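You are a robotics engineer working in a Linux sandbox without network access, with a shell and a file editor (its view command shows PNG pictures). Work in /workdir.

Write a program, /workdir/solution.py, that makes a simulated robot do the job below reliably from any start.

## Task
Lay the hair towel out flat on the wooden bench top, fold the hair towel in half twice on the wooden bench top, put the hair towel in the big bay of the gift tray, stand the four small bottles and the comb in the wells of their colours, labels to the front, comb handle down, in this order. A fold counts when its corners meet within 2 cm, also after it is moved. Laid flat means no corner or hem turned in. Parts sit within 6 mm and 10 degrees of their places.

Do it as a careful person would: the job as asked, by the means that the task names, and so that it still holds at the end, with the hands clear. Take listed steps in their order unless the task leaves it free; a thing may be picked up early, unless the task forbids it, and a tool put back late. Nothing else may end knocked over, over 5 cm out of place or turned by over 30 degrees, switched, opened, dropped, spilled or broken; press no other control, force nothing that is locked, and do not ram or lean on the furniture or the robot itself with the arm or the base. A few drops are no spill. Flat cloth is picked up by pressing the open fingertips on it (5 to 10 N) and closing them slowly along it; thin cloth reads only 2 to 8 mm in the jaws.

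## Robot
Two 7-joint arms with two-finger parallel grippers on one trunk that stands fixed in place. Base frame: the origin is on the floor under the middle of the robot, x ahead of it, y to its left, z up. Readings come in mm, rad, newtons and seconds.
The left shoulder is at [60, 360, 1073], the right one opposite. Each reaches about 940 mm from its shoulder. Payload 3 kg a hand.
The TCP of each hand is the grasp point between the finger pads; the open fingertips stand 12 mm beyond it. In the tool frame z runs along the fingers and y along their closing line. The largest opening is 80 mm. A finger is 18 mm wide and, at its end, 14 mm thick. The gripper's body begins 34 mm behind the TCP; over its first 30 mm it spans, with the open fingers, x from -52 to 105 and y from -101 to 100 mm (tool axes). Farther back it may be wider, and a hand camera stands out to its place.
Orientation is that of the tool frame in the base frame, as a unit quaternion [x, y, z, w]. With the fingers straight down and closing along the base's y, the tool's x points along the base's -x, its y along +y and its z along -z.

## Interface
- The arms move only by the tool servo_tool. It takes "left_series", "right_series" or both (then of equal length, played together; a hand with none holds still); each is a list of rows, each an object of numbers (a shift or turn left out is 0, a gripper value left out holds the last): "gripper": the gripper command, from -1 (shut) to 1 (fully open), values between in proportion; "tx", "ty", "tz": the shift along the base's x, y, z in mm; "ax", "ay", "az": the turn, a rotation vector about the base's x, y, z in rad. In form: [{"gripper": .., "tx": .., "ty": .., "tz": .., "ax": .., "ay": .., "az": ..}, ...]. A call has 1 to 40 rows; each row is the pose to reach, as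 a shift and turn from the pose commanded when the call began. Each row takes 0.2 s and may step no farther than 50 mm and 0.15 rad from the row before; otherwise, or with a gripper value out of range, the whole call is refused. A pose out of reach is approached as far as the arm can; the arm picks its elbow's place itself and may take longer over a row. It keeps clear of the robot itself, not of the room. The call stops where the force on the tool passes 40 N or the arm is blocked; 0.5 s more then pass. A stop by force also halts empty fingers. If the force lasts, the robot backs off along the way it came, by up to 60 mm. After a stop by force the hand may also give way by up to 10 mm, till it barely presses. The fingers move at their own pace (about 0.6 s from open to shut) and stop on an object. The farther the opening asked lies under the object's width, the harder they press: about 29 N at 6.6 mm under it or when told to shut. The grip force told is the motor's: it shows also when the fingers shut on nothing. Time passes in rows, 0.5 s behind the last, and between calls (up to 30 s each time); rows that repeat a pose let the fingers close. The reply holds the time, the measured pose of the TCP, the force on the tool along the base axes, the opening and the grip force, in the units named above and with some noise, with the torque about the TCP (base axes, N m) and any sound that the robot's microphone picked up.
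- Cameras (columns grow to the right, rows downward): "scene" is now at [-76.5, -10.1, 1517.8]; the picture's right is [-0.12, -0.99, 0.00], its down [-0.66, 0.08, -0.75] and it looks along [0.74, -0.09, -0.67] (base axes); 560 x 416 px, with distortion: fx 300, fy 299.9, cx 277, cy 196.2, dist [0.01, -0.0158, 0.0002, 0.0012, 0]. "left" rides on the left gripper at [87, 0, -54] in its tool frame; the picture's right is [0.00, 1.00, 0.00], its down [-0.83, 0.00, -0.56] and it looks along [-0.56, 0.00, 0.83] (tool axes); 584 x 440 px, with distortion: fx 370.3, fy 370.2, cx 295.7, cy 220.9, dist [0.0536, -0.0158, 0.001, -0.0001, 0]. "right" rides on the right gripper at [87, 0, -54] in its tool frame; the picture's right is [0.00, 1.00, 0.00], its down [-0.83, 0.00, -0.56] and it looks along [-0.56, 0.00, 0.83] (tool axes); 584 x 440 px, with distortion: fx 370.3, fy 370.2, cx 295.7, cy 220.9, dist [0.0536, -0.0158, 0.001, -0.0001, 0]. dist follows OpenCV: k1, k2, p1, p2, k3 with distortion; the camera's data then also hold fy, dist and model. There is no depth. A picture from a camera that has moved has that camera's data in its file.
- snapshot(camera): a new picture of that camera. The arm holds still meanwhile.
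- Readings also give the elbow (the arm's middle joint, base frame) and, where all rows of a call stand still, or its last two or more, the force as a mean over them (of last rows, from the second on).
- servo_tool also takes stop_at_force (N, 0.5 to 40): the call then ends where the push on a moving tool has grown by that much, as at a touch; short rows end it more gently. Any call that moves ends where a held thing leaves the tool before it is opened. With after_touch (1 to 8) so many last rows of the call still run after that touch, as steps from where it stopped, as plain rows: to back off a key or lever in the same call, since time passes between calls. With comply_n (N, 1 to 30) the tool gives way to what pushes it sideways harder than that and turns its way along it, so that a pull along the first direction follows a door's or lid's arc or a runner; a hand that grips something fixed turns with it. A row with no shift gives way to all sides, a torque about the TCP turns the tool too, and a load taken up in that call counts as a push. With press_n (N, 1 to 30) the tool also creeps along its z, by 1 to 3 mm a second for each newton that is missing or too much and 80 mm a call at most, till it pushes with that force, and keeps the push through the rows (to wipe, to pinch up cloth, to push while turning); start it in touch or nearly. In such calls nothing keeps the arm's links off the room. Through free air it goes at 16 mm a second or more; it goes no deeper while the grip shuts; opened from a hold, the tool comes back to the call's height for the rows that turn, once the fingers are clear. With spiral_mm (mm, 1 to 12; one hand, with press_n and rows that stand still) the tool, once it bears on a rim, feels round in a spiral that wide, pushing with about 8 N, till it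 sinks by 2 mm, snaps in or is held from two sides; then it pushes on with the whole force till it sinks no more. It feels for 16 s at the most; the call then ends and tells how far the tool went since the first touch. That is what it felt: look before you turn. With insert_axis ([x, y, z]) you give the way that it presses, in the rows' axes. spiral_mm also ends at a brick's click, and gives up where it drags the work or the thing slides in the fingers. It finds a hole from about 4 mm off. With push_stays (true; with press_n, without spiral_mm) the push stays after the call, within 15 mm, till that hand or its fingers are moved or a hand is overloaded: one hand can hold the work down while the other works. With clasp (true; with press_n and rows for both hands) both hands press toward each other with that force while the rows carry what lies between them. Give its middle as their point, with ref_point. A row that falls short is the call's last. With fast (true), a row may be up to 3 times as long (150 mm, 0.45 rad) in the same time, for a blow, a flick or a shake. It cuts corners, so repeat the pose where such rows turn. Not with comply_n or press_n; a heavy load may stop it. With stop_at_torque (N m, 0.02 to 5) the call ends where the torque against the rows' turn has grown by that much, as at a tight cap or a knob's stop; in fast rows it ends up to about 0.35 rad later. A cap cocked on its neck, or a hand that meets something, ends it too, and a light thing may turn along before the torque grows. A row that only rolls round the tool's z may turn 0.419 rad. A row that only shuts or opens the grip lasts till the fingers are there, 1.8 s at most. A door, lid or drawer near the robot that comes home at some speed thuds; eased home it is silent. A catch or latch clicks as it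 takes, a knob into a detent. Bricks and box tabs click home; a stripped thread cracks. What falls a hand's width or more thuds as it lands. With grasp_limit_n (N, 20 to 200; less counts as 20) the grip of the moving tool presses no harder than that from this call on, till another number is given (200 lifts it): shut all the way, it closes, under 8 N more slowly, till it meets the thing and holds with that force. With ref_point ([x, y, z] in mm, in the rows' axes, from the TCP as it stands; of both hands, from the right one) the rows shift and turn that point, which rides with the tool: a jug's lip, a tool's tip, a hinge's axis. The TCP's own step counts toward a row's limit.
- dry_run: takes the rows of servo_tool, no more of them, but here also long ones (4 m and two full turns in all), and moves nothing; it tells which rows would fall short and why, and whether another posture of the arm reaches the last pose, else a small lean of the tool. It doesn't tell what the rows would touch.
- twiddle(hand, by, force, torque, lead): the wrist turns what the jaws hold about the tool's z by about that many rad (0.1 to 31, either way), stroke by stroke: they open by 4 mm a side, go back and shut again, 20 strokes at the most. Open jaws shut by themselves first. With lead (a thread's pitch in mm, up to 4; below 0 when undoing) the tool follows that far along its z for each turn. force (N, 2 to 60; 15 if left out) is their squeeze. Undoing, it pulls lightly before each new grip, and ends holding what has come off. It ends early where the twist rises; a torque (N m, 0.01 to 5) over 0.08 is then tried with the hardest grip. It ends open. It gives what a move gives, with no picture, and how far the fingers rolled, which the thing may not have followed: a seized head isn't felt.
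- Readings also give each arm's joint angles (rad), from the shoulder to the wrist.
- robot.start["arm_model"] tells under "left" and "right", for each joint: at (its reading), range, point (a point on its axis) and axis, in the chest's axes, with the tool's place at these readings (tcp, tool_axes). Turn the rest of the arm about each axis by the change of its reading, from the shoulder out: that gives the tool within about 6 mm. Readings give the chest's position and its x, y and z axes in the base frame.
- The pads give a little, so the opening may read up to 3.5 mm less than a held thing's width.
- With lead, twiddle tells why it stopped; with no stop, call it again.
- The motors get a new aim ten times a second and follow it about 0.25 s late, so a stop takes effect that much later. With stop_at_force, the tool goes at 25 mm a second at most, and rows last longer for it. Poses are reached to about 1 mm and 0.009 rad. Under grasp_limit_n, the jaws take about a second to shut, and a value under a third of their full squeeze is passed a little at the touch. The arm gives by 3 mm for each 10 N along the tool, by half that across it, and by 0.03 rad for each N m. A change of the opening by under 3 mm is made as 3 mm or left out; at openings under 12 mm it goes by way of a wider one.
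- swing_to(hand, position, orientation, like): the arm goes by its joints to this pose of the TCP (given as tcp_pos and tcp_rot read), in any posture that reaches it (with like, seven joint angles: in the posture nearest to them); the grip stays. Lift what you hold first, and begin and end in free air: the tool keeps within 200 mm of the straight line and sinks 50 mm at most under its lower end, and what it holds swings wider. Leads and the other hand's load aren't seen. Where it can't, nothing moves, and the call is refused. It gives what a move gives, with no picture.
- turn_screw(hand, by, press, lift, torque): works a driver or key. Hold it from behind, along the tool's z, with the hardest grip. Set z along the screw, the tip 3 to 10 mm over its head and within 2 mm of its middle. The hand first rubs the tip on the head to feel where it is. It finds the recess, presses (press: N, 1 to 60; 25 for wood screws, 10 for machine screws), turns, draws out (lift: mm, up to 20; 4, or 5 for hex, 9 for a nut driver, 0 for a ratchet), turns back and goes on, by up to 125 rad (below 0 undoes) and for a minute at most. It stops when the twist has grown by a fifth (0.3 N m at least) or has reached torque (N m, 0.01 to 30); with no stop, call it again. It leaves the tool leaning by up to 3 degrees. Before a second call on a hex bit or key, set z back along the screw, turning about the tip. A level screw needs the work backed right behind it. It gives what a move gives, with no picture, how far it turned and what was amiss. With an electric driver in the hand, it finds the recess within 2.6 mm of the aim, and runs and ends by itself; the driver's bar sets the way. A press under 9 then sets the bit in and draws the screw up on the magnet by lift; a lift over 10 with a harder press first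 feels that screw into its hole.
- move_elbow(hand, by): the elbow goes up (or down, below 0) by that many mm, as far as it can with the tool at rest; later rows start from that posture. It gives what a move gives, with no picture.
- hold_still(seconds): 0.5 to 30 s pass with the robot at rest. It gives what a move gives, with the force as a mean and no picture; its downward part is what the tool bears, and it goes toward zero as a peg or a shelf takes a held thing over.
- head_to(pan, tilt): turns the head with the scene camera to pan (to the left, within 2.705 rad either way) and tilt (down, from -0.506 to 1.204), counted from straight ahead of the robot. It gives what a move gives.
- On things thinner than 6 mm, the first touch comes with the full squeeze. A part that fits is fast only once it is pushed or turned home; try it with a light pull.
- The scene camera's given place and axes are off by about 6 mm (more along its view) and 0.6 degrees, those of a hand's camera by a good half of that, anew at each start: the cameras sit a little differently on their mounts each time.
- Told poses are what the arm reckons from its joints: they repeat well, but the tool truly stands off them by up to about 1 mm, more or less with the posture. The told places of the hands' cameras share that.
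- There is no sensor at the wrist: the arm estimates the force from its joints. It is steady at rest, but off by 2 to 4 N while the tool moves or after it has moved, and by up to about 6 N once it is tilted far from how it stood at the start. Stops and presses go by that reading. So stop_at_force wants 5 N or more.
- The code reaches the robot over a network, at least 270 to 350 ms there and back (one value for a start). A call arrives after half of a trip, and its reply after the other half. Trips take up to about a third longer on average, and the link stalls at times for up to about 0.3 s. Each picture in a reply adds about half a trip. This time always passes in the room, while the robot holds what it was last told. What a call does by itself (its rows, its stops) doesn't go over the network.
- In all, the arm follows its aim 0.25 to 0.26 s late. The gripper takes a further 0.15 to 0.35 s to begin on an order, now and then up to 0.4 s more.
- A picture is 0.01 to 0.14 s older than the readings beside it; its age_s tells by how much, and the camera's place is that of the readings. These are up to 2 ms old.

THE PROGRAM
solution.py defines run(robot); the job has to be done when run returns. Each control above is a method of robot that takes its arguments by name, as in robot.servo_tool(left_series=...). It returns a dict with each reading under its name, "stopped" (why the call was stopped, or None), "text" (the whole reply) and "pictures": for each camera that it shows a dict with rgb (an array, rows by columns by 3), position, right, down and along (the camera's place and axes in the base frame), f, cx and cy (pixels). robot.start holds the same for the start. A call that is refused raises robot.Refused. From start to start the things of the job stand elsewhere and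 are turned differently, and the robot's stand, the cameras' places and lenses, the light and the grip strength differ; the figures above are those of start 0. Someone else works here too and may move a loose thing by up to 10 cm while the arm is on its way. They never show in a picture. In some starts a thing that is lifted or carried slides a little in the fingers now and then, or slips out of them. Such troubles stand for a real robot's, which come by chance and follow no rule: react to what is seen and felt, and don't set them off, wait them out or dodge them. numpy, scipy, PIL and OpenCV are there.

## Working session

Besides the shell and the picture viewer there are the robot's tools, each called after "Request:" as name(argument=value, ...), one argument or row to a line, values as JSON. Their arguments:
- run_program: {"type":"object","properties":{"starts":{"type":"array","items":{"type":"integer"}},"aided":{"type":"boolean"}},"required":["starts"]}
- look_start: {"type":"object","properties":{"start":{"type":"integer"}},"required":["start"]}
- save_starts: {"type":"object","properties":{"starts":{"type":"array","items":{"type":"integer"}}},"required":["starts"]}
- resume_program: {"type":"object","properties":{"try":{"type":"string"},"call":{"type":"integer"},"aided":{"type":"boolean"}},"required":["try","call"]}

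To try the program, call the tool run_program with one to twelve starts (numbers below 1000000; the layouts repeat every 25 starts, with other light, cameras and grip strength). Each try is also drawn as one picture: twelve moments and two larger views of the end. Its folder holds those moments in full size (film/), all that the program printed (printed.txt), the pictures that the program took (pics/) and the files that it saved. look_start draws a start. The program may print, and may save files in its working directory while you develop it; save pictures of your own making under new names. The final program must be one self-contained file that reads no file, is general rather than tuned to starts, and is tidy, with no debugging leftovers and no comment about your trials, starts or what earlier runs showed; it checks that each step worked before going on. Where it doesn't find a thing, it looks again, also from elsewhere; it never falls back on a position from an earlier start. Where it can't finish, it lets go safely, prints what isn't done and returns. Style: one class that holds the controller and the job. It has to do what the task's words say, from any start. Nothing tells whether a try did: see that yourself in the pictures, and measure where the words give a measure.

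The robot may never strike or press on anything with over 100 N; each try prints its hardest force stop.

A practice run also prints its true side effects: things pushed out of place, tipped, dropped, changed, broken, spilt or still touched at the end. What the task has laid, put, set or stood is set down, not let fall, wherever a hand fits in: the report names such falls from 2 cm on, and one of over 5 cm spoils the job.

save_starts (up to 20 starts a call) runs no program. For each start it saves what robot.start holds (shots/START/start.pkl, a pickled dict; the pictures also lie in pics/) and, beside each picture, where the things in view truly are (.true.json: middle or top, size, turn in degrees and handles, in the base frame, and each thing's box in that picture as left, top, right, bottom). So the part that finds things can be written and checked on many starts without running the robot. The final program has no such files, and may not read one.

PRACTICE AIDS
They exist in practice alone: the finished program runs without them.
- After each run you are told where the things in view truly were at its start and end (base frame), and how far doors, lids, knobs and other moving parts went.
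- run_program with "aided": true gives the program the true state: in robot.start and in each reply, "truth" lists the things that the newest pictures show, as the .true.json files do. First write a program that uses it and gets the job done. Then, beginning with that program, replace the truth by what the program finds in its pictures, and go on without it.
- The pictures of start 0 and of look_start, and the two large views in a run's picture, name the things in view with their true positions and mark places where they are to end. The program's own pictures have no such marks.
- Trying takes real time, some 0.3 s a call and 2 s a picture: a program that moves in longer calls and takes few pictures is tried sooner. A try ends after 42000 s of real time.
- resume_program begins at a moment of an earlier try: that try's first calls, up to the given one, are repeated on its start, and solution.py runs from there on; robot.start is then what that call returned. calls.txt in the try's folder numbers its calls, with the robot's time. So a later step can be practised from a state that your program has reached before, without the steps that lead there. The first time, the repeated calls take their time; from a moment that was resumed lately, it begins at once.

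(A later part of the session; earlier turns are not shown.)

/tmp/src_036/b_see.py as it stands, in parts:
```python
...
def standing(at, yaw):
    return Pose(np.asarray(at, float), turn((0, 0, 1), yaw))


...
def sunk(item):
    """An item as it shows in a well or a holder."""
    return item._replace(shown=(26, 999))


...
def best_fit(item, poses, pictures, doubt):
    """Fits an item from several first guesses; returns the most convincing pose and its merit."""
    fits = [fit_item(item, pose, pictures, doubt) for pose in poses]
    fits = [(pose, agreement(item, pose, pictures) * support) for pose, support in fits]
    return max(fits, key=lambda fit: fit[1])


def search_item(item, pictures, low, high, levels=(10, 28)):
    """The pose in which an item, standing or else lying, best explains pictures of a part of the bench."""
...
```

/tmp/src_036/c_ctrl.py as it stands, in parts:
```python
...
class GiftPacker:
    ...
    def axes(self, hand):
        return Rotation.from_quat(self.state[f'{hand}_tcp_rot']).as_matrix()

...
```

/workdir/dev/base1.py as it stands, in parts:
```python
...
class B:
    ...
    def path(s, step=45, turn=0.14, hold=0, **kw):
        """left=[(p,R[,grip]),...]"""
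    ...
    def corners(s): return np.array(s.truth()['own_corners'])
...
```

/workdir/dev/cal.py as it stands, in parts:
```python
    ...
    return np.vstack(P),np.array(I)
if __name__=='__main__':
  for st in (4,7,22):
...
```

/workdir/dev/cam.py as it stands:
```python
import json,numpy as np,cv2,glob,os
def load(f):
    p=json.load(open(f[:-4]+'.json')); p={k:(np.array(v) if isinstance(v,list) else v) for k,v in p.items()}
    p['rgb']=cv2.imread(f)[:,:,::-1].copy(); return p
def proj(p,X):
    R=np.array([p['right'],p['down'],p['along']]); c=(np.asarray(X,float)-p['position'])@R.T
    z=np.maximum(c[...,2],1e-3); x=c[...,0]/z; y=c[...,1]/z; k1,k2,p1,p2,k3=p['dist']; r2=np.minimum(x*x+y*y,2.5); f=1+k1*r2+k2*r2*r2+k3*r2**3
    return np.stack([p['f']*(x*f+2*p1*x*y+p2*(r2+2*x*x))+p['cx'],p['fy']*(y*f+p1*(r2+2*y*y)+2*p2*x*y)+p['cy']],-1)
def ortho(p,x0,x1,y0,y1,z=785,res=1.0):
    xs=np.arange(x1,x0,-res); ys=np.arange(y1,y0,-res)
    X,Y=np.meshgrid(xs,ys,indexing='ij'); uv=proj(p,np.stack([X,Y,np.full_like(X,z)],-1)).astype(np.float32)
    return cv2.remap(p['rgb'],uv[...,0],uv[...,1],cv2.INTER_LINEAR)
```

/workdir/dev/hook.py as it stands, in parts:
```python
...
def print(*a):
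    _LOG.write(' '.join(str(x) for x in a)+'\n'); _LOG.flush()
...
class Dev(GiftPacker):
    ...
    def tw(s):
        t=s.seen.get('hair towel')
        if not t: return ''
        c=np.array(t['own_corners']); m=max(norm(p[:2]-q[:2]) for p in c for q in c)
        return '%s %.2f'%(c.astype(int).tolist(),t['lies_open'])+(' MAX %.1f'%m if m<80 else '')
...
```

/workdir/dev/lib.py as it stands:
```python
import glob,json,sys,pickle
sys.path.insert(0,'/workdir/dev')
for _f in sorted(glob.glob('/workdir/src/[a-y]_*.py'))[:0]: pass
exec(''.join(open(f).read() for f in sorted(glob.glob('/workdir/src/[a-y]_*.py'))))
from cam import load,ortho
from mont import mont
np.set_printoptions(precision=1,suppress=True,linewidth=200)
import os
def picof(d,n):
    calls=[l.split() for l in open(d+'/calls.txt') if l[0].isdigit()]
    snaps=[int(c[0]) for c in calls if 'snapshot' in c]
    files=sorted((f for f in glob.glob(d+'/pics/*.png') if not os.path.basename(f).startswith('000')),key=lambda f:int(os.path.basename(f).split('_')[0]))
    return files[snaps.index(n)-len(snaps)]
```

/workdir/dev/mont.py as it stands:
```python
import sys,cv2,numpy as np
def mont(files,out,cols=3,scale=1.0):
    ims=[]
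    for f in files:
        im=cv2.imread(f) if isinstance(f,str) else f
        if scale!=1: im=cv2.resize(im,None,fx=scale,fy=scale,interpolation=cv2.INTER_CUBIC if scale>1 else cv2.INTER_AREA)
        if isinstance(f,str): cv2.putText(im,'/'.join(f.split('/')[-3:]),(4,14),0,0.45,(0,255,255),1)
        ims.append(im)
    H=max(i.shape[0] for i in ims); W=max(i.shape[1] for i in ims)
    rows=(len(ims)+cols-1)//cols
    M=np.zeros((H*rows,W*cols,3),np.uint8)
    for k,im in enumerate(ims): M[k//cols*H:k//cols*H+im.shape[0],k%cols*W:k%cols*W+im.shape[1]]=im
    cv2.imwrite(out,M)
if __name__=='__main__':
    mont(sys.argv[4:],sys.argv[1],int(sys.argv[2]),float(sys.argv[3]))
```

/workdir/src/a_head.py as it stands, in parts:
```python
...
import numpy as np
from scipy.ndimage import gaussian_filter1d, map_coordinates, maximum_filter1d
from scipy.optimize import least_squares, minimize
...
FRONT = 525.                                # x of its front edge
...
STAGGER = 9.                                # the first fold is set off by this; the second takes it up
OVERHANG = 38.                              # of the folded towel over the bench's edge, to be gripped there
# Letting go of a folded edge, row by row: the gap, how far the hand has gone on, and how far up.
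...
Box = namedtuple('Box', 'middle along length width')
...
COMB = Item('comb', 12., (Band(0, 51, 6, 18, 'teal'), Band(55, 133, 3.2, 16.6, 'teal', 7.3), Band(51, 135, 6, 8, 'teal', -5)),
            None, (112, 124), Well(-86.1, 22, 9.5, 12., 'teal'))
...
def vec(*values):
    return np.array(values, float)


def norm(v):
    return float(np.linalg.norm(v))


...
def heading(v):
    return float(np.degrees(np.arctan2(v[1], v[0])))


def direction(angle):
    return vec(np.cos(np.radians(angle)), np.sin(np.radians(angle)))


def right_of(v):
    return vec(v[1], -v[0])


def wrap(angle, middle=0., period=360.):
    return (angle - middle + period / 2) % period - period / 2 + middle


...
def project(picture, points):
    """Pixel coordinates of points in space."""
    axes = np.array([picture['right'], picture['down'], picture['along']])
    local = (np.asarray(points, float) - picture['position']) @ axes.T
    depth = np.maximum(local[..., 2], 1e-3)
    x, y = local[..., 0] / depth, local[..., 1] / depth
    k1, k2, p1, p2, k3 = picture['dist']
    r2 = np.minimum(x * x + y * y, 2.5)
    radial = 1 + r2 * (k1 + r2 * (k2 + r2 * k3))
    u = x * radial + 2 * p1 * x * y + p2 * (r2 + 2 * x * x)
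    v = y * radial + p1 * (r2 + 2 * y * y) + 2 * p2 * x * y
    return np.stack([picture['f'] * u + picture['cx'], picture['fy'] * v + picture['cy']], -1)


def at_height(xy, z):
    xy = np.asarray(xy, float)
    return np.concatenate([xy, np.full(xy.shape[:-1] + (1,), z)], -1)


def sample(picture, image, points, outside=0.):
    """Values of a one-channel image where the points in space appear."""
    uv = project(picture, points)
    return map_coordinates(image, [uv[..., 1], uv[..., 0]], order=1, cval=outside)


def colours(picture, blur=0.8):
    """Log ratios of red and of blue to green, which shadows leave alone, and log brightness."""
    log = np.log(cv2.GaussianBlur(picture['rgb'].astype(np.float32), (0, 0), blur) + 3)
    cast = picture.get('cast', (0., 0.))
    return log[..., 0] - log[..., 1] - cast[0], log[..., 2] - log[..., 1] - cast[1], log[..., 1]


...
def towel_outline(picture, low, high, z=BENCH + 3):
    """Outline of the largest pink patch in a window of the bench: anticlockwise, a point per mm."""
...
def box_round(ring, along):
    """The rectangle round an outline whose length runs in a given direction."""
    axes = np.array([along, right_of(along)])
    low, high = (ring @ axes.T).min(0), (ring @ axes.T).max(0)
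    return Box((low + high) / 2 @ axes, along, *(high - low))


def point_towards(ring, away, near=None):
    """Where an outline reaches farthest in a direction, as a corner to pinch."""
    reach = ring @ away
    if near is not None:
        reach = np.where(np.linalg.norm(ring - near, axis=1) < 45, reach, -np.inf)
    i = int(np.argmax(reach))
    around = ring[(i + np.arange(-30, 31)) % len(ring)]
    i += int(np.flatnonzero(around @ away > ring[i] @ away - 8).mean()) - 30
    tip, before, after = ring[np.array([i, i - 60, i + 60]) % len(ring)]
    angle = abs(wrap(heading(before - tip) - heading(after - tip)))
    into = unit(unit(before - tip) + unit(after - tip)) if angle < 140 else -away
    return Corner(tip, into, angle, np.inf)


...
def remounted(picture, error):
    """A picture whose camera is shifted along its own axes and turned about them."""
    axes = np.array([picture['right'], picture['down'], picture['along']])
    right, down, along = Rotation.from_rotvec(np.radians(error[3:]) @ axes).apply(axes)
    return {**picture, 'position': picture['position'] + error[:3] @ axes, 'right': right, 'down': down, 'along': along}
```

```bash
cd /workdir && grep -n "stopped" runs/042_start223/log.txt | grep -v "as much as was asked" | cut -c1-200; sed -n '1,/RES n296/p' runs/042_start223/log.txt | grep -v "flat_corners\|near_hem\|top_hem\|survey" | cut -c1-175 | head -64
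```

```text
75:   #134 stopped stopped in row 5 (right hand): the held thing left the tool; the commanded pose is now the measured one
76:#134 t378 drape [149.00 369.00 800.00 135.00] -> !! stopped in row 5 (right hand): the held thing left the tool; | w 8.0 0.0 | [[781, -91, 795], [628, 195, 783], [768, 366, 909], [580, 55, 789]] 0.
77:Laying the towel out: stopped in row 5 (right hand): the held thing left the tool; the commanded pose is now the measured one.
192:   #326 stopped stopped in row 2 (right hand): the held thing left the tool; the commanded pose is now the measured one
193:#326 t946 pinch  -> !! stopped in row 2 (right hand): the held thing left the tool; | w 3.8 0.0 | [[669, 189, 783], [695, 482, 823], [672, 333, 783], [597, -10, 787]] 0.63
194:Laying the towel out: stopped in row 2 (right hand): the held thing left the tool; the commanded pose is now the measured one.
217:   #362 stopped stopped in row 7 (left hand): the force on the tool passed its limit at 40 N (the readings are from after the 
218:   #364 stopped stopped in row 2 (right hand): the held thing left the tool; the commanded pose is now the measured one
219:#364 t1065 pinch  -> !! stopped in row 2 (right hand): the held thing left the tool; | w 5.4 0.0 | [[614, 216, 788], [851, -99, 783], [605, 51, 783], [801, 383, 847]] 0.55
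220:Laying the towel out: stopped in row 2 (right hand): the held thing left the tool; the commanded pose is now the measured one.
252:   #408 stopped stopped in row 10 (left hand): the held thing left the tool; the commanded pose is now the measured one
305:   #496 stopped stopped in row 8 (left hand): the held thing left the tool; the commanded pose is now the measured one
359:   #578 stopped stopped in row 2 (right hand): the held thing left the tool; the commanded pose is now the measured one
360:#578 t1692 pinch  -> !! stopped in row 2 (right hand): the held thing left the tool; | w 7.4 0.0 | [[792, -95, 797], [575, 251, 784], [782, 387, 829], [558, 64, 788]] 0.56
361:Laying the towel out: stopped in row 2 (right hand): the held thing left the tool; the commanded pose is now the measured one.
#13 t30 measure_tray [] -> None | w 80.0 80.0 | 
#20 t44 close_up [left <615,147 -62 a79 f2.0>] -> <617,150 -68 a67 f6.6> | w 80.0 80.0 | 
#23 t57 pinch  -> None | w 7.0 80.0 | [[820, 149, 783], [702, 59, 784], [623, 135, 824], [858, 77, 789]] 0.22
#25 t68 drag_out [left] -> None | w 6.4 80.0 | [[675, 26, 787], [598, 223, 784], [692, 476, 839], [588, 192, 783]] 0.40
#29 t75 close_up [right <689,29 64 a100 finf>] -> <675,27 55 a87 f1.7> | w 6.4 80.0 | 
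#32 t89 pinch  -> None | w 6.4 8.3 | [[689, 34, 835], [599, 221, 783], [692, 476, 838], [599, 164, 783]] 0.38
#36 t102 drape [156.04 438.75 790.00 90.00] -> None | w 5.8 7.7 | [[799, -105, 819], [572, 233, 784], [788, 410, 821], [669, 25, 786]] 0.52
#37 t105 let_go [left] -> None | w 43.5 7.7 | [[799, -106, 818], [572, 230, 784], [812, 388, 798], [667, 21, 784]] 0.57
#41 t111 close_up [left <567,230 -12 a94 f0.8>] -> <569,230 -12 a93 f2.7> | w 79.7 7.7 | 
#44 t126 pinch  -> None | w 4.5 7.7 | [[799, -105, 818], [587, 226, 837], [797, 387, 794], [682, 29, 837]] 0.51
   #46 stopped stopped in row 2 (left hand): the force on the tool changed by as much as was asked; the commanded pose now li
#48 t138 drape [149.00 369.00 800.00 135.00] -> None | w 4.2 6.7 | [[829, -27, 817], [822, 323, 822], [565, 323, 783], [799, 126, 783]] 0.42
#49 t142 let_go [left right] -> None | w 44.2 43.8 | [[821, -37, 798], [751, 308, 790], [565, 322, 783], [803, 121, 783]] 0.45
#54 t154 close_up [left <562,322 -48 a92 f0.6>] -> <565,324 -48 a92 f2.7> | w 80.0 79.7 | 
#57 t163 pinch  -> None | w 4.8 79.7 | [[821, -37, 798], [743, 310, 792], [573, 312, 844], [803, 122, 783]] 0.41
#59 t174 drag_out [left] -> None | w 4.8 79.7 | [[617, 6, 789], [623, 315, 783], [688, 478, 857], [633, 194, 783]] 0.45
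#63 t181 close_up [right <659,0 98 a95 finf>] -> <674,-1 124 a95 f5.8> | w 4.8 79.7 | 
#66 t189 pinch  -> None | w 4.8 6.4 | [[636, 13, 803], [624, 315, 783], [687, 479, 857], [633, 191, 784]] 0.40
   #68 stopped stopped in row 5 (right hand): the force on the tool changed by as much as was asked; the commanded pose now l
#70 t202 drape [156.04 438.75 790.00 90.00] -> None | w 4.8 6.1 | [[766, -85, 783], [599, 228, 783], [788, 412, 830], [651, 43, 783]] 0.45
#71 t205 let_go [left] -> None | w 43.8 6.1 | [[766, -85, 783], [600, 228, 783], [847, 351, 807], [647, 22, 783]] 0.51
#74 t212 let_go [right] -> None | w 79.7 44.2 | [[748, -123, 783], [600, 228, 783], [847, 351, 807], [647, 22, 783]] 0.53
#79 t221 close_up [left <595,228 -19 a89 f0.6>] -> <599,228 -19 a90 f2.4> | w 79.7 80.0 | 
#82 t231 pinch  -> None | w 4.5 80.0 | [[748, -124, 784], [619, 222, 843], [831, 357, 803], [644, 27, 783]] 0.49
#84 t242 drag_out [left] -> None | w 3.8 80.0 | [[602, 171, 783], [689, 475, 853], [671, 281, 783], [640, 102, 784]] 0.39
#88 t250 close_up [right <596,45 71 a103 finf>] -> <591,43 67 a92 f2.5> | w 3.8 80.0 | 
#91 t259 pinch  -> None | w 3.8 8.6 | [[601, 167, 784], [689, 475, 853], [672, 282, 783], [632, 110, 819]] 0.36
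   #93 stopped stopped in row 7 (right hand): the force on the tool changed by as much as was asked; the commanded pose now l
#95 t272 drape [156.04 438.75 790.00 90.00] -> None | w 3.8 8.6 | [[665, 28, 787], [787, 406, 818], [623, 194, 783], [790, -33, 796]] 0.37
#96 t275 let_go [left] -> None | w 44.2 8.6 | [[664, 8, 787], [773, 326, 783], [628, 179, 783], [790, -35, 793]] 0.36
#99 t283 let_go [right] -> None | w 80.0 44.5 | [[664, 8, 787], [773, 326, 783], [628, 179, 783], [793, -35, 787]] 0.38
#104 t292 close_up [left <623,179 -9 a91 f0.8>] -> <626,179 -9 a91 f2.6> | w 80.0 80.0 | 
#107 t303 pinch  -> None | w 5.1 80.0 | [[661, 6, 786], [760, 328, 783], [640, 178, 844], [792, -34, 787]] 0.35
#109 t314 drag_out [left] -> None | w 4.8 80.0 | [[647, -16, 792], [636, 288, 782], [693, 477, 858], [643, 171, 782]] 0.36
#113 t322 close_up [right <652,-14 98 a55 finf>] -> <647,-11 97 a55 finf> | w 4.8 80.0 | 
#116 t329 pinch  -> None | w 4.8 8.3 | [[641, 2, 826], [636, 288, 782], [693, 477, 858], [641, 170, 782]] 0.34
#120 t341 drape [156.04 438.75 790.00 90.00] -> None | w 4.8 8.3 | [[787, -103, 812], [633, 188, 783], [792, 416, 831], [602, 60, 788]] 0.42
#121 t344 let_go [left] -> None | w 43.8 8.3 | [[787, -103, 811], [634, 186, 783], [822, 403, 794], [602, 57, 788]] 0.46
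#124 t351 let_go [right] -> None | w 79.7 44.2 | [[791, -108, 803], [634, 186, 783], [821, 404, 794], [602, 58, 788]] 0.52
#129 t362 close_up [left <819,403 -113 a47 f21.1>] -> <820,402 -110 a44 finf> | w 79.7 80.0 | 
#130 t362 close_up [right <597,58 15 a96 f0.8>] -> <603,57 14 a94 f0.7> | w 79.7 80.0 | 
#133 t376 pinch  -> None | w 8.3 3.8 | [[773, -105, 795], [637, 185, 783], [819, 384, 837], [615, 60, 831]] 0.48
   #134 stopped stopped in row 5 (right hand): the held thing left the tool; the commanded pose is now the measured one
#134 t378 drape [149.00 369.00 800.00 135.00] -> !! stopped in row 5 (right hand): the held thing left the tool; | w 8.0 0.0 | [[781, -91, 795], [628, 195, 783], [768, 366, 90
Laying the towel out: stopped in row 5 (right hand): the held thing left the tool; the commanded pose is now the measured one.
#137 t392 let_go [left] -> None | w 43.5 79.7 | [[750, 89, 789], [572, 140, 822], [801, 201, 783], [548, 144, 783]] 0.27
#141 t399 close_up [left <660,228 -102 a117 f20.8>] -> <657,226 -98 a106 finf> | w 79.7 79.7 | 
#144 t407 pinch  -> !! the left hand has no hold on the cloth | w 13.4 79.7 | [[746, 97, 784], [568, 126, 850], [809, 212, 784], [550, 145, 783]] 0.23
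Laying the towel out: the left hand has no hold on the cloth.
#146 t416 let_go [left] -> None | w 44.2 79.7 | [[705, 111, 783], [718, 58, 812], [762, 188, 783], [643, 45, 783]] 0.20
#150 t422 close_up [left <639,46 53 a90 f1.8>] -> <642,44 52 a88 f8.3> | w 80.0 79.7 | 
#153 t431 pinch  -> None | w 4.5 79.7 | [[704, 110, 783], [724, 55, 835], [762, 188, 783], [642, 55, 783]] 0.18
#155 t444 drag_out [left] -> None | w 3.8 79.7 | [[745, 373, 783], [611, 38, 784], [661, 148, 783], [720, 385, 795]] 0.36
#159 t451 close_up [right <608,42 88 a93 finf>] -> <611,38 91 a90 f0.8> | w 3.8 79.7 | 
#162 t466 pinch  -> None | w 3.8 4.8 | [[745, 373, 783], [611, 54, 831], [658, 145, 783], [720, 385, 795]] 0.34
   #164 stopped stopped in row 7 (right hand): the force on the tool changed by as much as was asked; the commanded pose now l
#166 t479 drape [156.04 438.75 790.00 90.00] -> None | w 3.8 4.8 | [[662, 276, 787], [792, -93, 811], [585, 67, 795], [728, 312, 790]] 0.50
#167 t482 let_go [left] -> None | w 43.8 4.8 | [[666, 265, 785], [792, -94, 811], [575, 38, 794], [742, 286, 790]] 0.56
#170 t489 let_go [right] -> None | w 79.7 43.8 | [[666, 265, 785], [821, -97, 793], [575, 38, 794], [742, 286, 790]] 0.58
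#175 t498 close_up [left <571,38 19 a94 f1.1>] -> <573,38 18 a96 f2.6> | w 79.7 79.7 | 
#178 t507 pinch  -> None | w 4.8 79.7 | [[666, 264, 788], [806, -100, 784], [584, 42, 842], [742, 285, 789]] 0.54
#180 t519 drag_out [left] -> None | w 4.8 79.7 | [[695, -17, 794], [689, 317, 783], [699, 482, 851], [626, 204, 783]] 0.42
#184 t526 close_up [right <702,-15 87 a53 finf>] -> <696,-11 85 a53 finf> | w 4.8 79.7 | 
#187 t536 pinch  -> None | w 4.5 7.4 | [[715, 1, 839], [689, 317, 783], [699, 482, 850], [627, 204, 783]] 0.40
```

```bash
cd /workdir && cat > dev/pk.py <<'E'
import sys; sys.path.insert(0,'/workdir/dev')
from lib import *
def samples(pat):
    S=[]
    for f in sorted(glob.glob('/workdir/runs/%s/packet_*.pk'%pat)):
        d=pickle.load(open(f,'rb')); p=d['pic']; p['rgb']=cv2.imdecode(p['rgb'],1)
        g=Box(*d['guess']); c=np.array(d['truth']['hair towel']['own_corners']); c=c[np.argsort(c[:,2])]
        ring=towel_outline(p,g.middle-240,g.middle+240,d['floor']+14)
        b=box_round(ring,direction(wrap(cv2.minAreaRect(ring.astype(np.float32))[2],heading(g.along),90.)))
        kind='bay' if d['floor']>781 else 'fold' if abs(g.along[1])>.5 else 'edge'
        S.append(dict(name=f.split('start')[1].replace('/packet','')[:-3],p=p,ring=ring,box=b,c=c,kind=kind,floor=d['floor'],m=max(norm(a[:2]-q[:2]) for a in c for q in c),ctr=np.array(d['truth']['hair towel']['centre'])))
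    return S
def crop(s,res=.4,ext=(-12,62)):
    b=s['box']; side=right_of(b.along); o=b.middle-b.length/2*b.along+b.width/2*side
    u=np.arange(ext[0],ext[1],res); G=o+u[:,None,None]*b.along-u[None,:,None]*side
    uv=project(s['p'],at_height(G,s['floor']+20)).astype(np.float32)
    im=cv2.remap(s['p']['rgb'],uv,None,cv2.INTER_CUBIC)[:,:,::-1].astype(float)
    im=np.clip(im*190/np.percentile(im[...,2],80),0,255).astype(np.uint8).copy()
    for k,q in enumerate(s['c']):
        e=s['p']['position']; q=e+(q-e)*(s['floor']+20-e[2])/(q[2]-e[2])
        cv2.circle(im,(int((-(q[:2]-o)@side-ext[0])/res),int(((q[:2]-o)@b.along-ext[0])/res)),2,[(0,255,0),(0,255,255),(255,255,0),(255,0,0)][k],-1)
    cv2.putText(im,'%.0f %s'%(s['m'],s['name']),(3,im.shape[0]-5),0,.45,(0,255,255),1)
    return im
if __name__=='__main__':
    S=samples(sys.argv[1])
    for kind in ('fold','bay'):
        T=sorted([s for s in S if s['kind']==kind],key=lambda s:s['m'])
        mont([crop(s) for s in T],'/tmp/%s.png'%kind,10)
        print(kind,[(int(s['m']),int(s['box'].length),int(s['box'].width)) for s in T])
        print(np.mean([(s['box'].middle-s['ctr'][:2])@np.array([s['box'].along,right_of(s['box'].along)]).T for s in T if s['m']<20],0))
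E
python3 dev/pk.py '042*'
```

```text
fold [(7, 216, 154), (8, 210, 151), (8, 215, 153), (8, 211, 153), (8, 215, 152), (8, 217, 153), (9, 213, 152), (9, 214, 152), (9, 215, 152), (10, 218, 151), (10, 218, 153), (10, 211, 151), (10, 213, 152), (10, 213, 152), (11, 214, 152), (11, 212, 149), (11, 215, 150), (11, 214, 153), (11, 213, 152), (12, 216, 154), (13, 212, 151), (13, 212, 152), (13, 218, 151), (13, 210, 151), (14, 216, 151), (14, 214, 152), (15, 212, 150), (18, 223, 153), (21, 213, 149), (24, 220, 150), (26, 223, 156), (26, 226, 153), (28, 225, 156), (31, 221, 151), (34, 224, 158)]
[ 1.3 -0.2]
bay [(9, 219, 151), (10, 219, 152), (10, 220, 152), (11, 220, 152), (11, 220, 152), (11, 221, 152), (12, 223, 153), (12, 221, 151), (12, 224, 155), (12, 219, 150), (12, 221, 154), (12, 220, 153), (12, 221, 152), (12, 218, 152), (12, 217, 151), (12, 220, 151), (12, 219, 152), (13, 221, 150), (13, 221, 152), (13, 223, 154), (14, 218, 151), (14, 219, 152), (14, 221, 152), (14, 218, 152), (15, 218, 151), (15, 219, 152), (15, 220, 151), (15, 220, 150), (16, 221, 152), (16, 219, 150), (18, 221, 154), (23, 230, 157), (23, 225, 149), (26, 229, 153), (26, 227, 149), (29, 234, 153), (29, 227, 151), (35, 234, 157)]
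[ 2.9 -1.5]
```

View /tmp/fold.png

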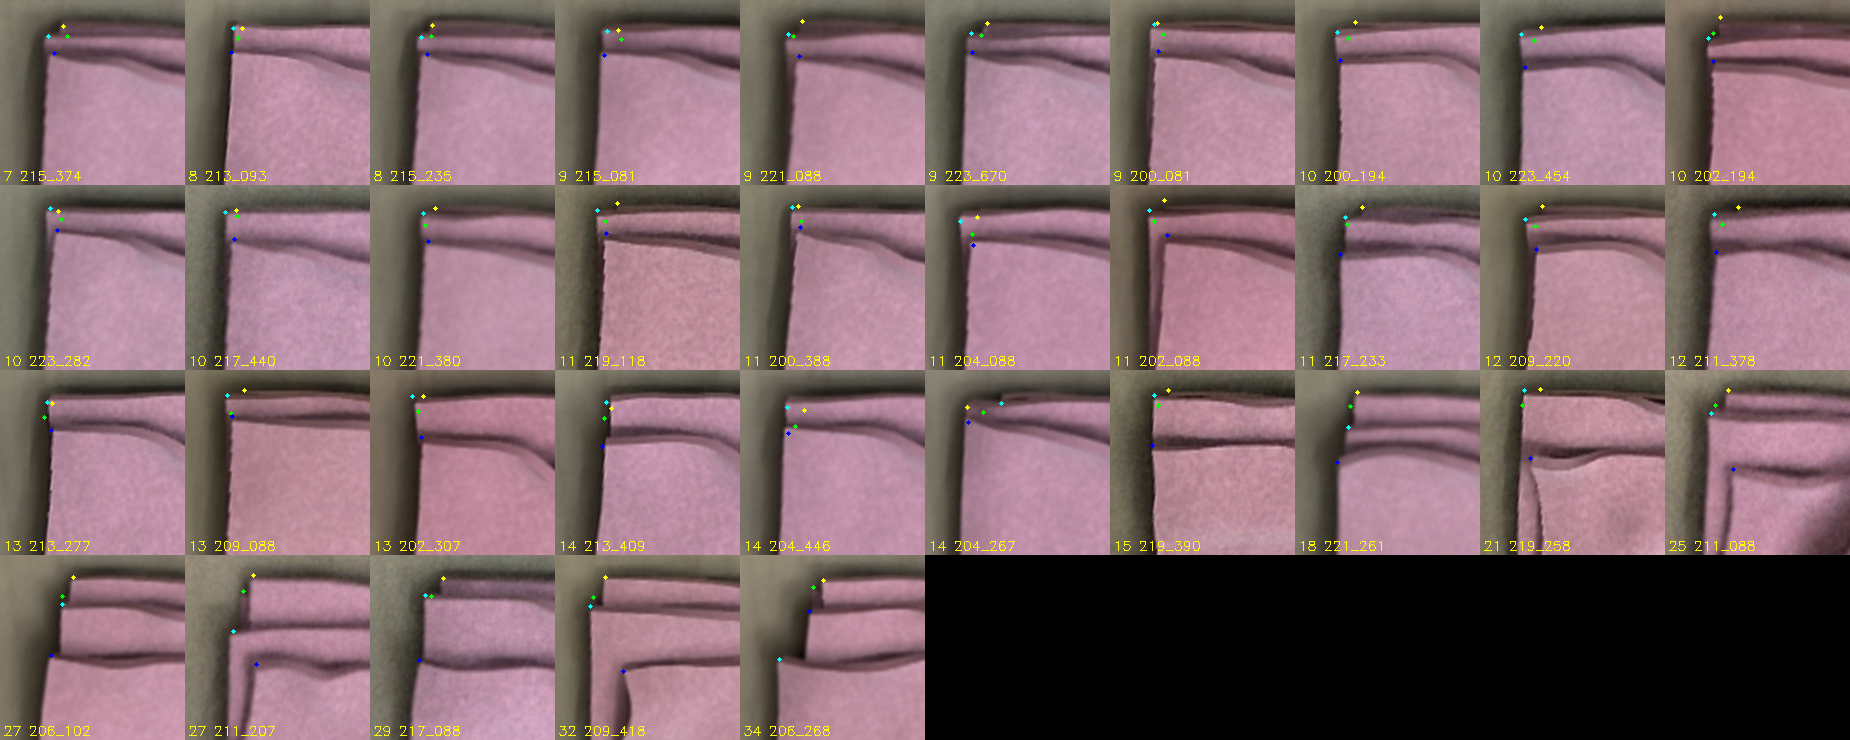

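View /tmp/bay.png

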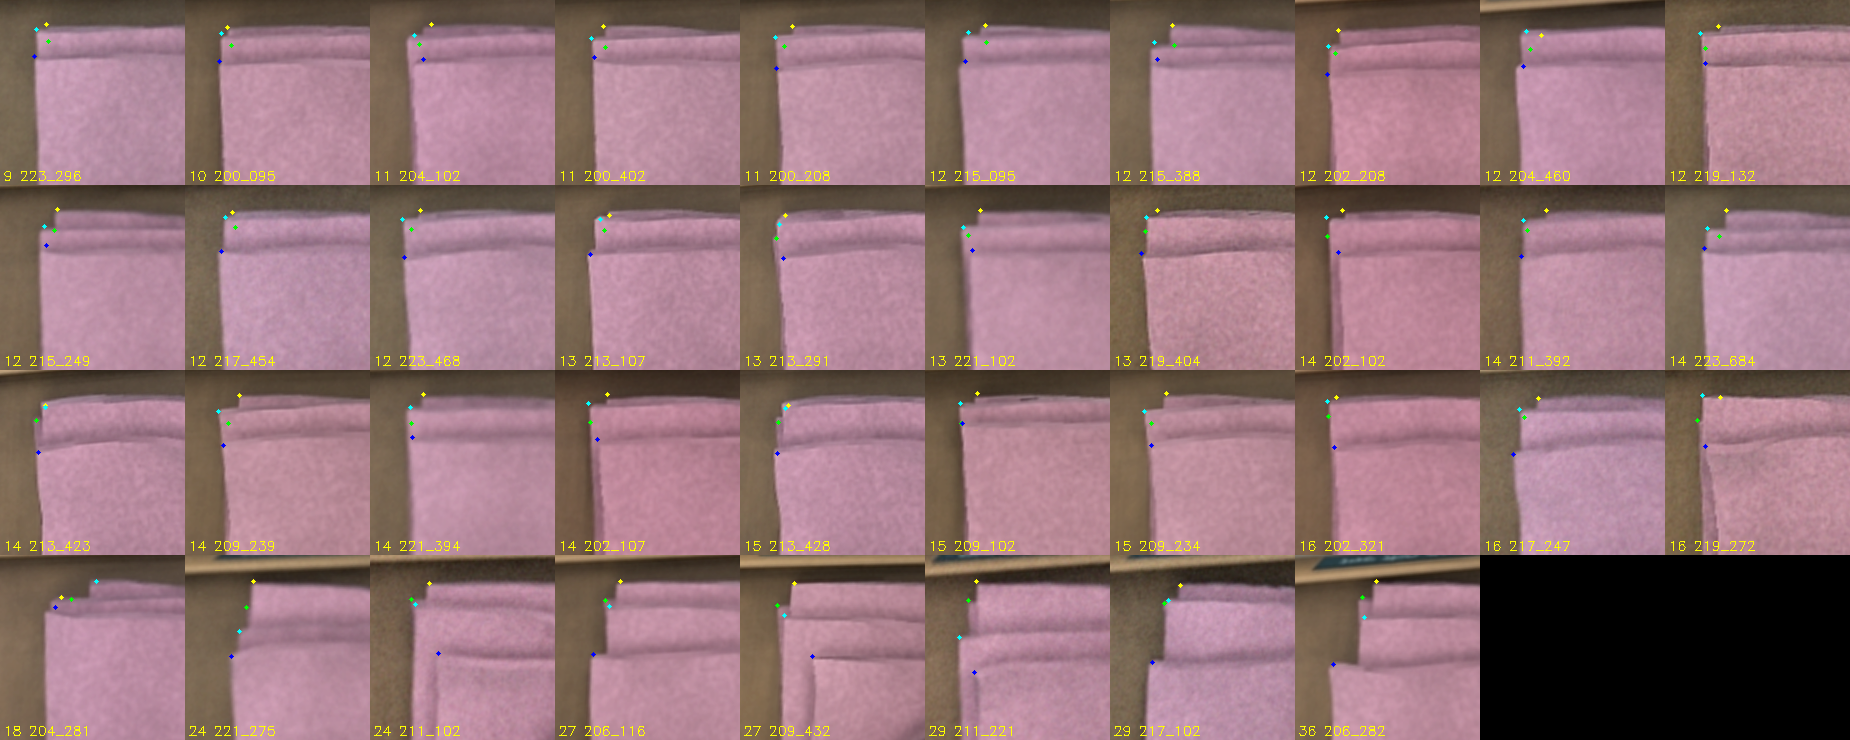

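```bash
cd /workdir && python3 - <<'E'
s=open('src/a_head.py').read()
s=s.replace('''def point_towards(''','''def fold_error(picture, ring, packet, z):
    """About how far apart the corners of the twice folded towel lie; infinite if a flap lies across it."""
    inward = np.array([packet.along, -right_of(packet.along)])
    corner = packet.middle - vec(packet.length, packet.width) / 2 @ inward
    grid = corner + np.moveaxis(np.mgrid[0:packet.length:0.5, 0:packet.width:0.5], 0, -1) @ inward
    shade = sample(picture, colours(picture, 0.6)[2], at_height(grid, z))
    if (np.linalg.norm(np.gradient(gaussian_filter(shade, 2.)), axis=0)[100:-30, 44:-44] > FLAP_EDGE).sum() > FLAP_SIZE:
        return np.inf
    # The top layer's hem is the last dark line from the open end, next to the corners.
    strip = gaussian_filter(shade[:130, 24:56], (1., 4.))
    line = np.minimum(strip[:-16], strip[16:]) - strip[8:-8]
    hems = [4 + np.flatnonzero(dark > 0.4 * max(dark.max(), HEM_SHADE)).max(initial=0) / 2 for dark in line.T]
    outline = (ring - corner) @ inward.T
    hem = np.median(hems)
    top = vec(hem, outline[np.abs(outline[:, 0] - hem - 4) < 2, 1].min())
    return norm(top - outline[np.argmin(outline @ (1, 0.4))] - (HEM_BIAS, 0))


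def point_towards(''')
s=s.replace("import gaussian_filter1d,","import gaussian_filter, gaussian_filter1d,")
s=s.replace("OVERHANG =","FLAP_EDGE, FLAP_SIZE, HEM_SHADE, HEM_BIAS = 0.012, 150, 0.08, 4.\nOVERHANG =",1)
open('src/a_head.py','w').write(s)
E
cat > /tmp/fe.py <<'E'
import sys; sys.path.insert(0,'/workdir/dev')
import lib
from pk import *
S=samples('042*')
def flap(p,packet,z):
    inward = np.array([packet.along, -right_of(packet.along)])
    corner = packet.middle - vec(packet.length, packet.width) / 2 @ inward
    grid = corner + np.moveaxis(np.mgrid[0:packet.length:0.5, 0:packet.width:0.5], 0, -1) @ inward
    shade = sample(p, colours(p, 0.6)[2], at_height(grid, z))
    g=np.linalg.norm(np.gradient(gaussian_filter(shade, 2.)), axis=0)[100:-30, 44:-44]
    return [int((g>t).sum()) for t in (.012,.02,.03)]
for kind in ('fold','bay'):
    print(kind)
    for s in sorted([s for s in S if s['kind']==kind],key=lambda s:s['m']):
        print('%.0f:%.0f L%.0f %s'%(s['m'],fold_error(s['p'],s['ring'],s['box'],s['floor']+20),s['box'].length,flap(s['p'],s['box'],s['floor']+20)),end=' | ')
    print()
for d,n in (('029_start15',186),('029_start14',441),('029_start14',77),('029_start13',90)):
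    p=load(picof('/workdir/runs/'+d,n)); ring=towel_outline(p,(550,-170),(990,270),795)
    b=box_round(ring,direction(wrap(cv2.minAreaRect(ring.astype(np.float32))[2],90,90.)))
    print(d,n,flap(p,b,800),fold_error(p,ring,b,800))
E
python3 /tmp/fe.py
```

```text
fold
7:9 L216 [0, 0, 0] | 8:5 L210 [38, 0, 0] | 8:9 L216 [0, 0, 0] | 9:4 L211 [0, 0, 0] | 9:10 L215 [0, 0, 0] | 9:10 L218 [0, 0, 0] | 9:5 L214 [18, 0, 0] | 10:5 L215 [22, 0, 0] | 10:6 L216 [0, 0, 0] | 10:11 L218 [16, 0, 0] | 10:3 L219 [9, 0, 0] | 10:7 L212 [83, 0, 0] | 10:5 L213 [0, 0, 0] | 11:3 L214 [57, 0, 0] | 11:4 L214 [0, 0, 0] | 11:4 L212 [0, 0, 0] | 11:5 L215 [7, 0, 0] | 11:13 L215 [70, 0, 0] | 12:9 L214 [0, 0, 0] | 12:6 L216 [86, 0, 0] | 13:5 L213 [13, 0, 0] | 13:3 L213 [1, 0, 0] | 13:9 L219 [2, 0, 0] | 14:9 L210 [12, 0, 0] | 14:5 L217 [0, 0, 0] | 14:4 L214 [12, 0, 0] | 15:inf L212 [227, 0, 0] | 18:16 L223 [16, 0, 0] | 21:inf L214 [939, 24, 0] | 25:inf L221 [10259, 6494, 3963] | 27:27 L223 [0, 0, 0] | 27:inf L227 [1182, 407, 123] | 29:30 L225 [119, 0, 0] | 32:29 L221 [0, 0, 0] | 34:inf L224 [182, 0, 0] | 
bay
9:5 L220 [25, 0, 0] | 10:8 L219 [16, 0, 0] | 11:11 L221 [0, 0, 0] | 11:11 L220 [27, 0, 0] | 11:10 L220 [32, 0, 0] | 12:13 L222 [0, 0, 0] | 12:13 L223 [0, 0, 0] | 12:11 L222 [11, 0, 0] | 12:7 L225 [0, 0, 0] | 12:inf L219 [402, 0, 0] | 12:12 L222 [0, 0, 0] | 12:inf L221 [411, 0, 0] | 12:6 L221 [2, 0, 0] | 13:9 L219 [18, 0, 0] | 13:9 L218 [56, 0, 0] | 13:13 L220 [0, 0, 0] | 13:inf L220 [598, 0, 0] | 14:8 L221 [16, 0, 0] | 14:inf L222 [289, 0, 0] | 14:15 L223 [9, 0, 0] | 14:10 L218 [48, 0, 0] | 14:13 L220 [18, 0, 0] | 14:13 L222 [0, 0, 0] | 14:7 L219 [19, 0, 0] | 15:11 L219 [15, 0, 0] | 15:8 L219 [2, 0, 0] | 15:14 L221 [3, 0, 0] | 16:11 L221 [19, 0, 0] | 16:inf L221 [551, 0, 0] | 16:inf L219 [583, 0,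 0] | 18:17 L222 [0, 0, 0] | 24:20 L230 [0, 0, 0] | 24:inf L226 [9098, 4716, 2250] | 27:26 L229 [0, 0, 0] | 27:inf L227 [8636, 4026, 1774] | 29:inf L234 [1081, 400, 321] | 29:inf L228 [333, 0, 0] | 36:34 L234 [50, 4, 0] | 
029_start15 186 [7625, 4407, 2915] inf
029_start14 441 [13220, 7110, 3942] inf
029_start14 77 [32, 0, 0] 4.755973908734304
029_start13 90 [1116, 0, 0] inf
```

```bash
cd /workdir && python3 - <<'E'
s=open('src/a_head.py').read()
s=s.replace("FLAP_EDGE, FLAP_SIZE, HEM_SHADE, HEM_BIAS = 0.012, 150, 0.08, 4.\n","")
s=s.replace("> FLAP_EDGE).sum() > FLAP_SIZE","> 0.02).sum() > 100").replace("HEM_SHADE","0.08").replace(" - (HEM_BIAS, 0))",") - 1")
open('src/a_head.py','w').write(s)
E
cat > dev/sv.py <<'E'
import sys; sys.path.insert(0,'/workdir/dev')
from lib import *
NAMES={'shampoo':'mini shampoo','conditioner':'mini conditioner','serum':'hair serum'}
def truth0(k):
    T={}
    for f in glob.glob('/workdir/shots/%d/pics/*.true.json'%(k%25)):
        t=json.load(open(f))
        for x in (t if isinstance(t,list) else t['things']): T[x['name']]=x
    return T
def pairs(pat):
    for d in sorted(glob.glob('/workdir/runs/'+pat)):
        H=pickle.load(open(d+'/states.pkl','rb')); st=H[-1][2]
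        fs=sorted(glob.glob(d+'/pics/*_right.png')); P=[json.load(open(f[:-4]+'.json')) for f in fs]
        k=0
        for i in range(len(fs)-1):
            a,b=P[i],P[i+1]
            if abs(a['position'][2]-1263)<8 and abs(b['position'][2]-1166)<8 and abs(a['position'][1]-st['tray'][0][1]+270)<15:
                ps=[remounted({**load(f),'cast':st['cast']['right']},st['mount']['right']) for f in fs[i:i+2]]
                y=st['tray'][0][1]-270
                yield d.split('/')[-1],k,ps,(FRONT-10,y-230),(900,y+165),truth0(int(d.split('start')[1])); k+=1
if __name__=='__main__':
    ims=[]
    for n,k,ps,lo,hi,T in pairs('035*'):
        if k: continue
        pose,m=search_item(COMB,ps,lo,hi); t=T['comb']
        print(n,k,pose.at-(*t['centre'][:2],788),pose.axes[:,2],'%.0f %.2f'%(heading(pose.axes[:,0]),m),t['yaw'],'true merit %.2f'%best_fit(sunk(COMB),[standing((*t['centre'][:2],788),t['yaw']+a) for a in (90,270)],ps,(4,4,0,0,0,5))[1])
        for p in ps:
            u,v=project(p,vec(*t['centre'])).astype(int); c=p['rgb'][max(v-80,0):v+70,max(u-90,0):u+90,::-1]
            ims.append(cv2.resize(c,None,fx=2,fy=2,interpolation=cv2.INTER_CUBIC))
    mont(ims,'/tmp/m.png',4)
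E
python3 dev/sv.py
```

```text
035_start101 0 [0.9 5.  0. ] [0. 0. 1.] 172 0.46 -90.0 true merit 0.51
035_start108 0 [ 58.1 -27.9   0. ] [0. 0. 1.] -135 0.27 -90.0 true merit 0.49
035_start110 0 [0.2 5.1 0. ] [0. 0. 1.] -178 0.53 -90.0 true merit 0.55
035_start112 0 [-0.8  6.9  0. ] [0. 0. 1.] -5 0.31 -90.0 true merit 0.50
035_start116 0 [0.7 4.6 0. ] [0. 0. 1.] -180 0.51 -90.0 true merit 0.51
035_start119 0 [-0.1  4.1  0. ] [0. 0. 1.] 180 0.53 -88.0 true merit 0.54
035_start120 0 [ 57.7 -36.4   0. ] [0. 0. 1.] -154 0.23 -90.0 true merit 0.45
035_start122 0 [-1.9 30.2  0. ] [0. 0. 1.] 179 0.24 -90.0 true merit 0.47
```

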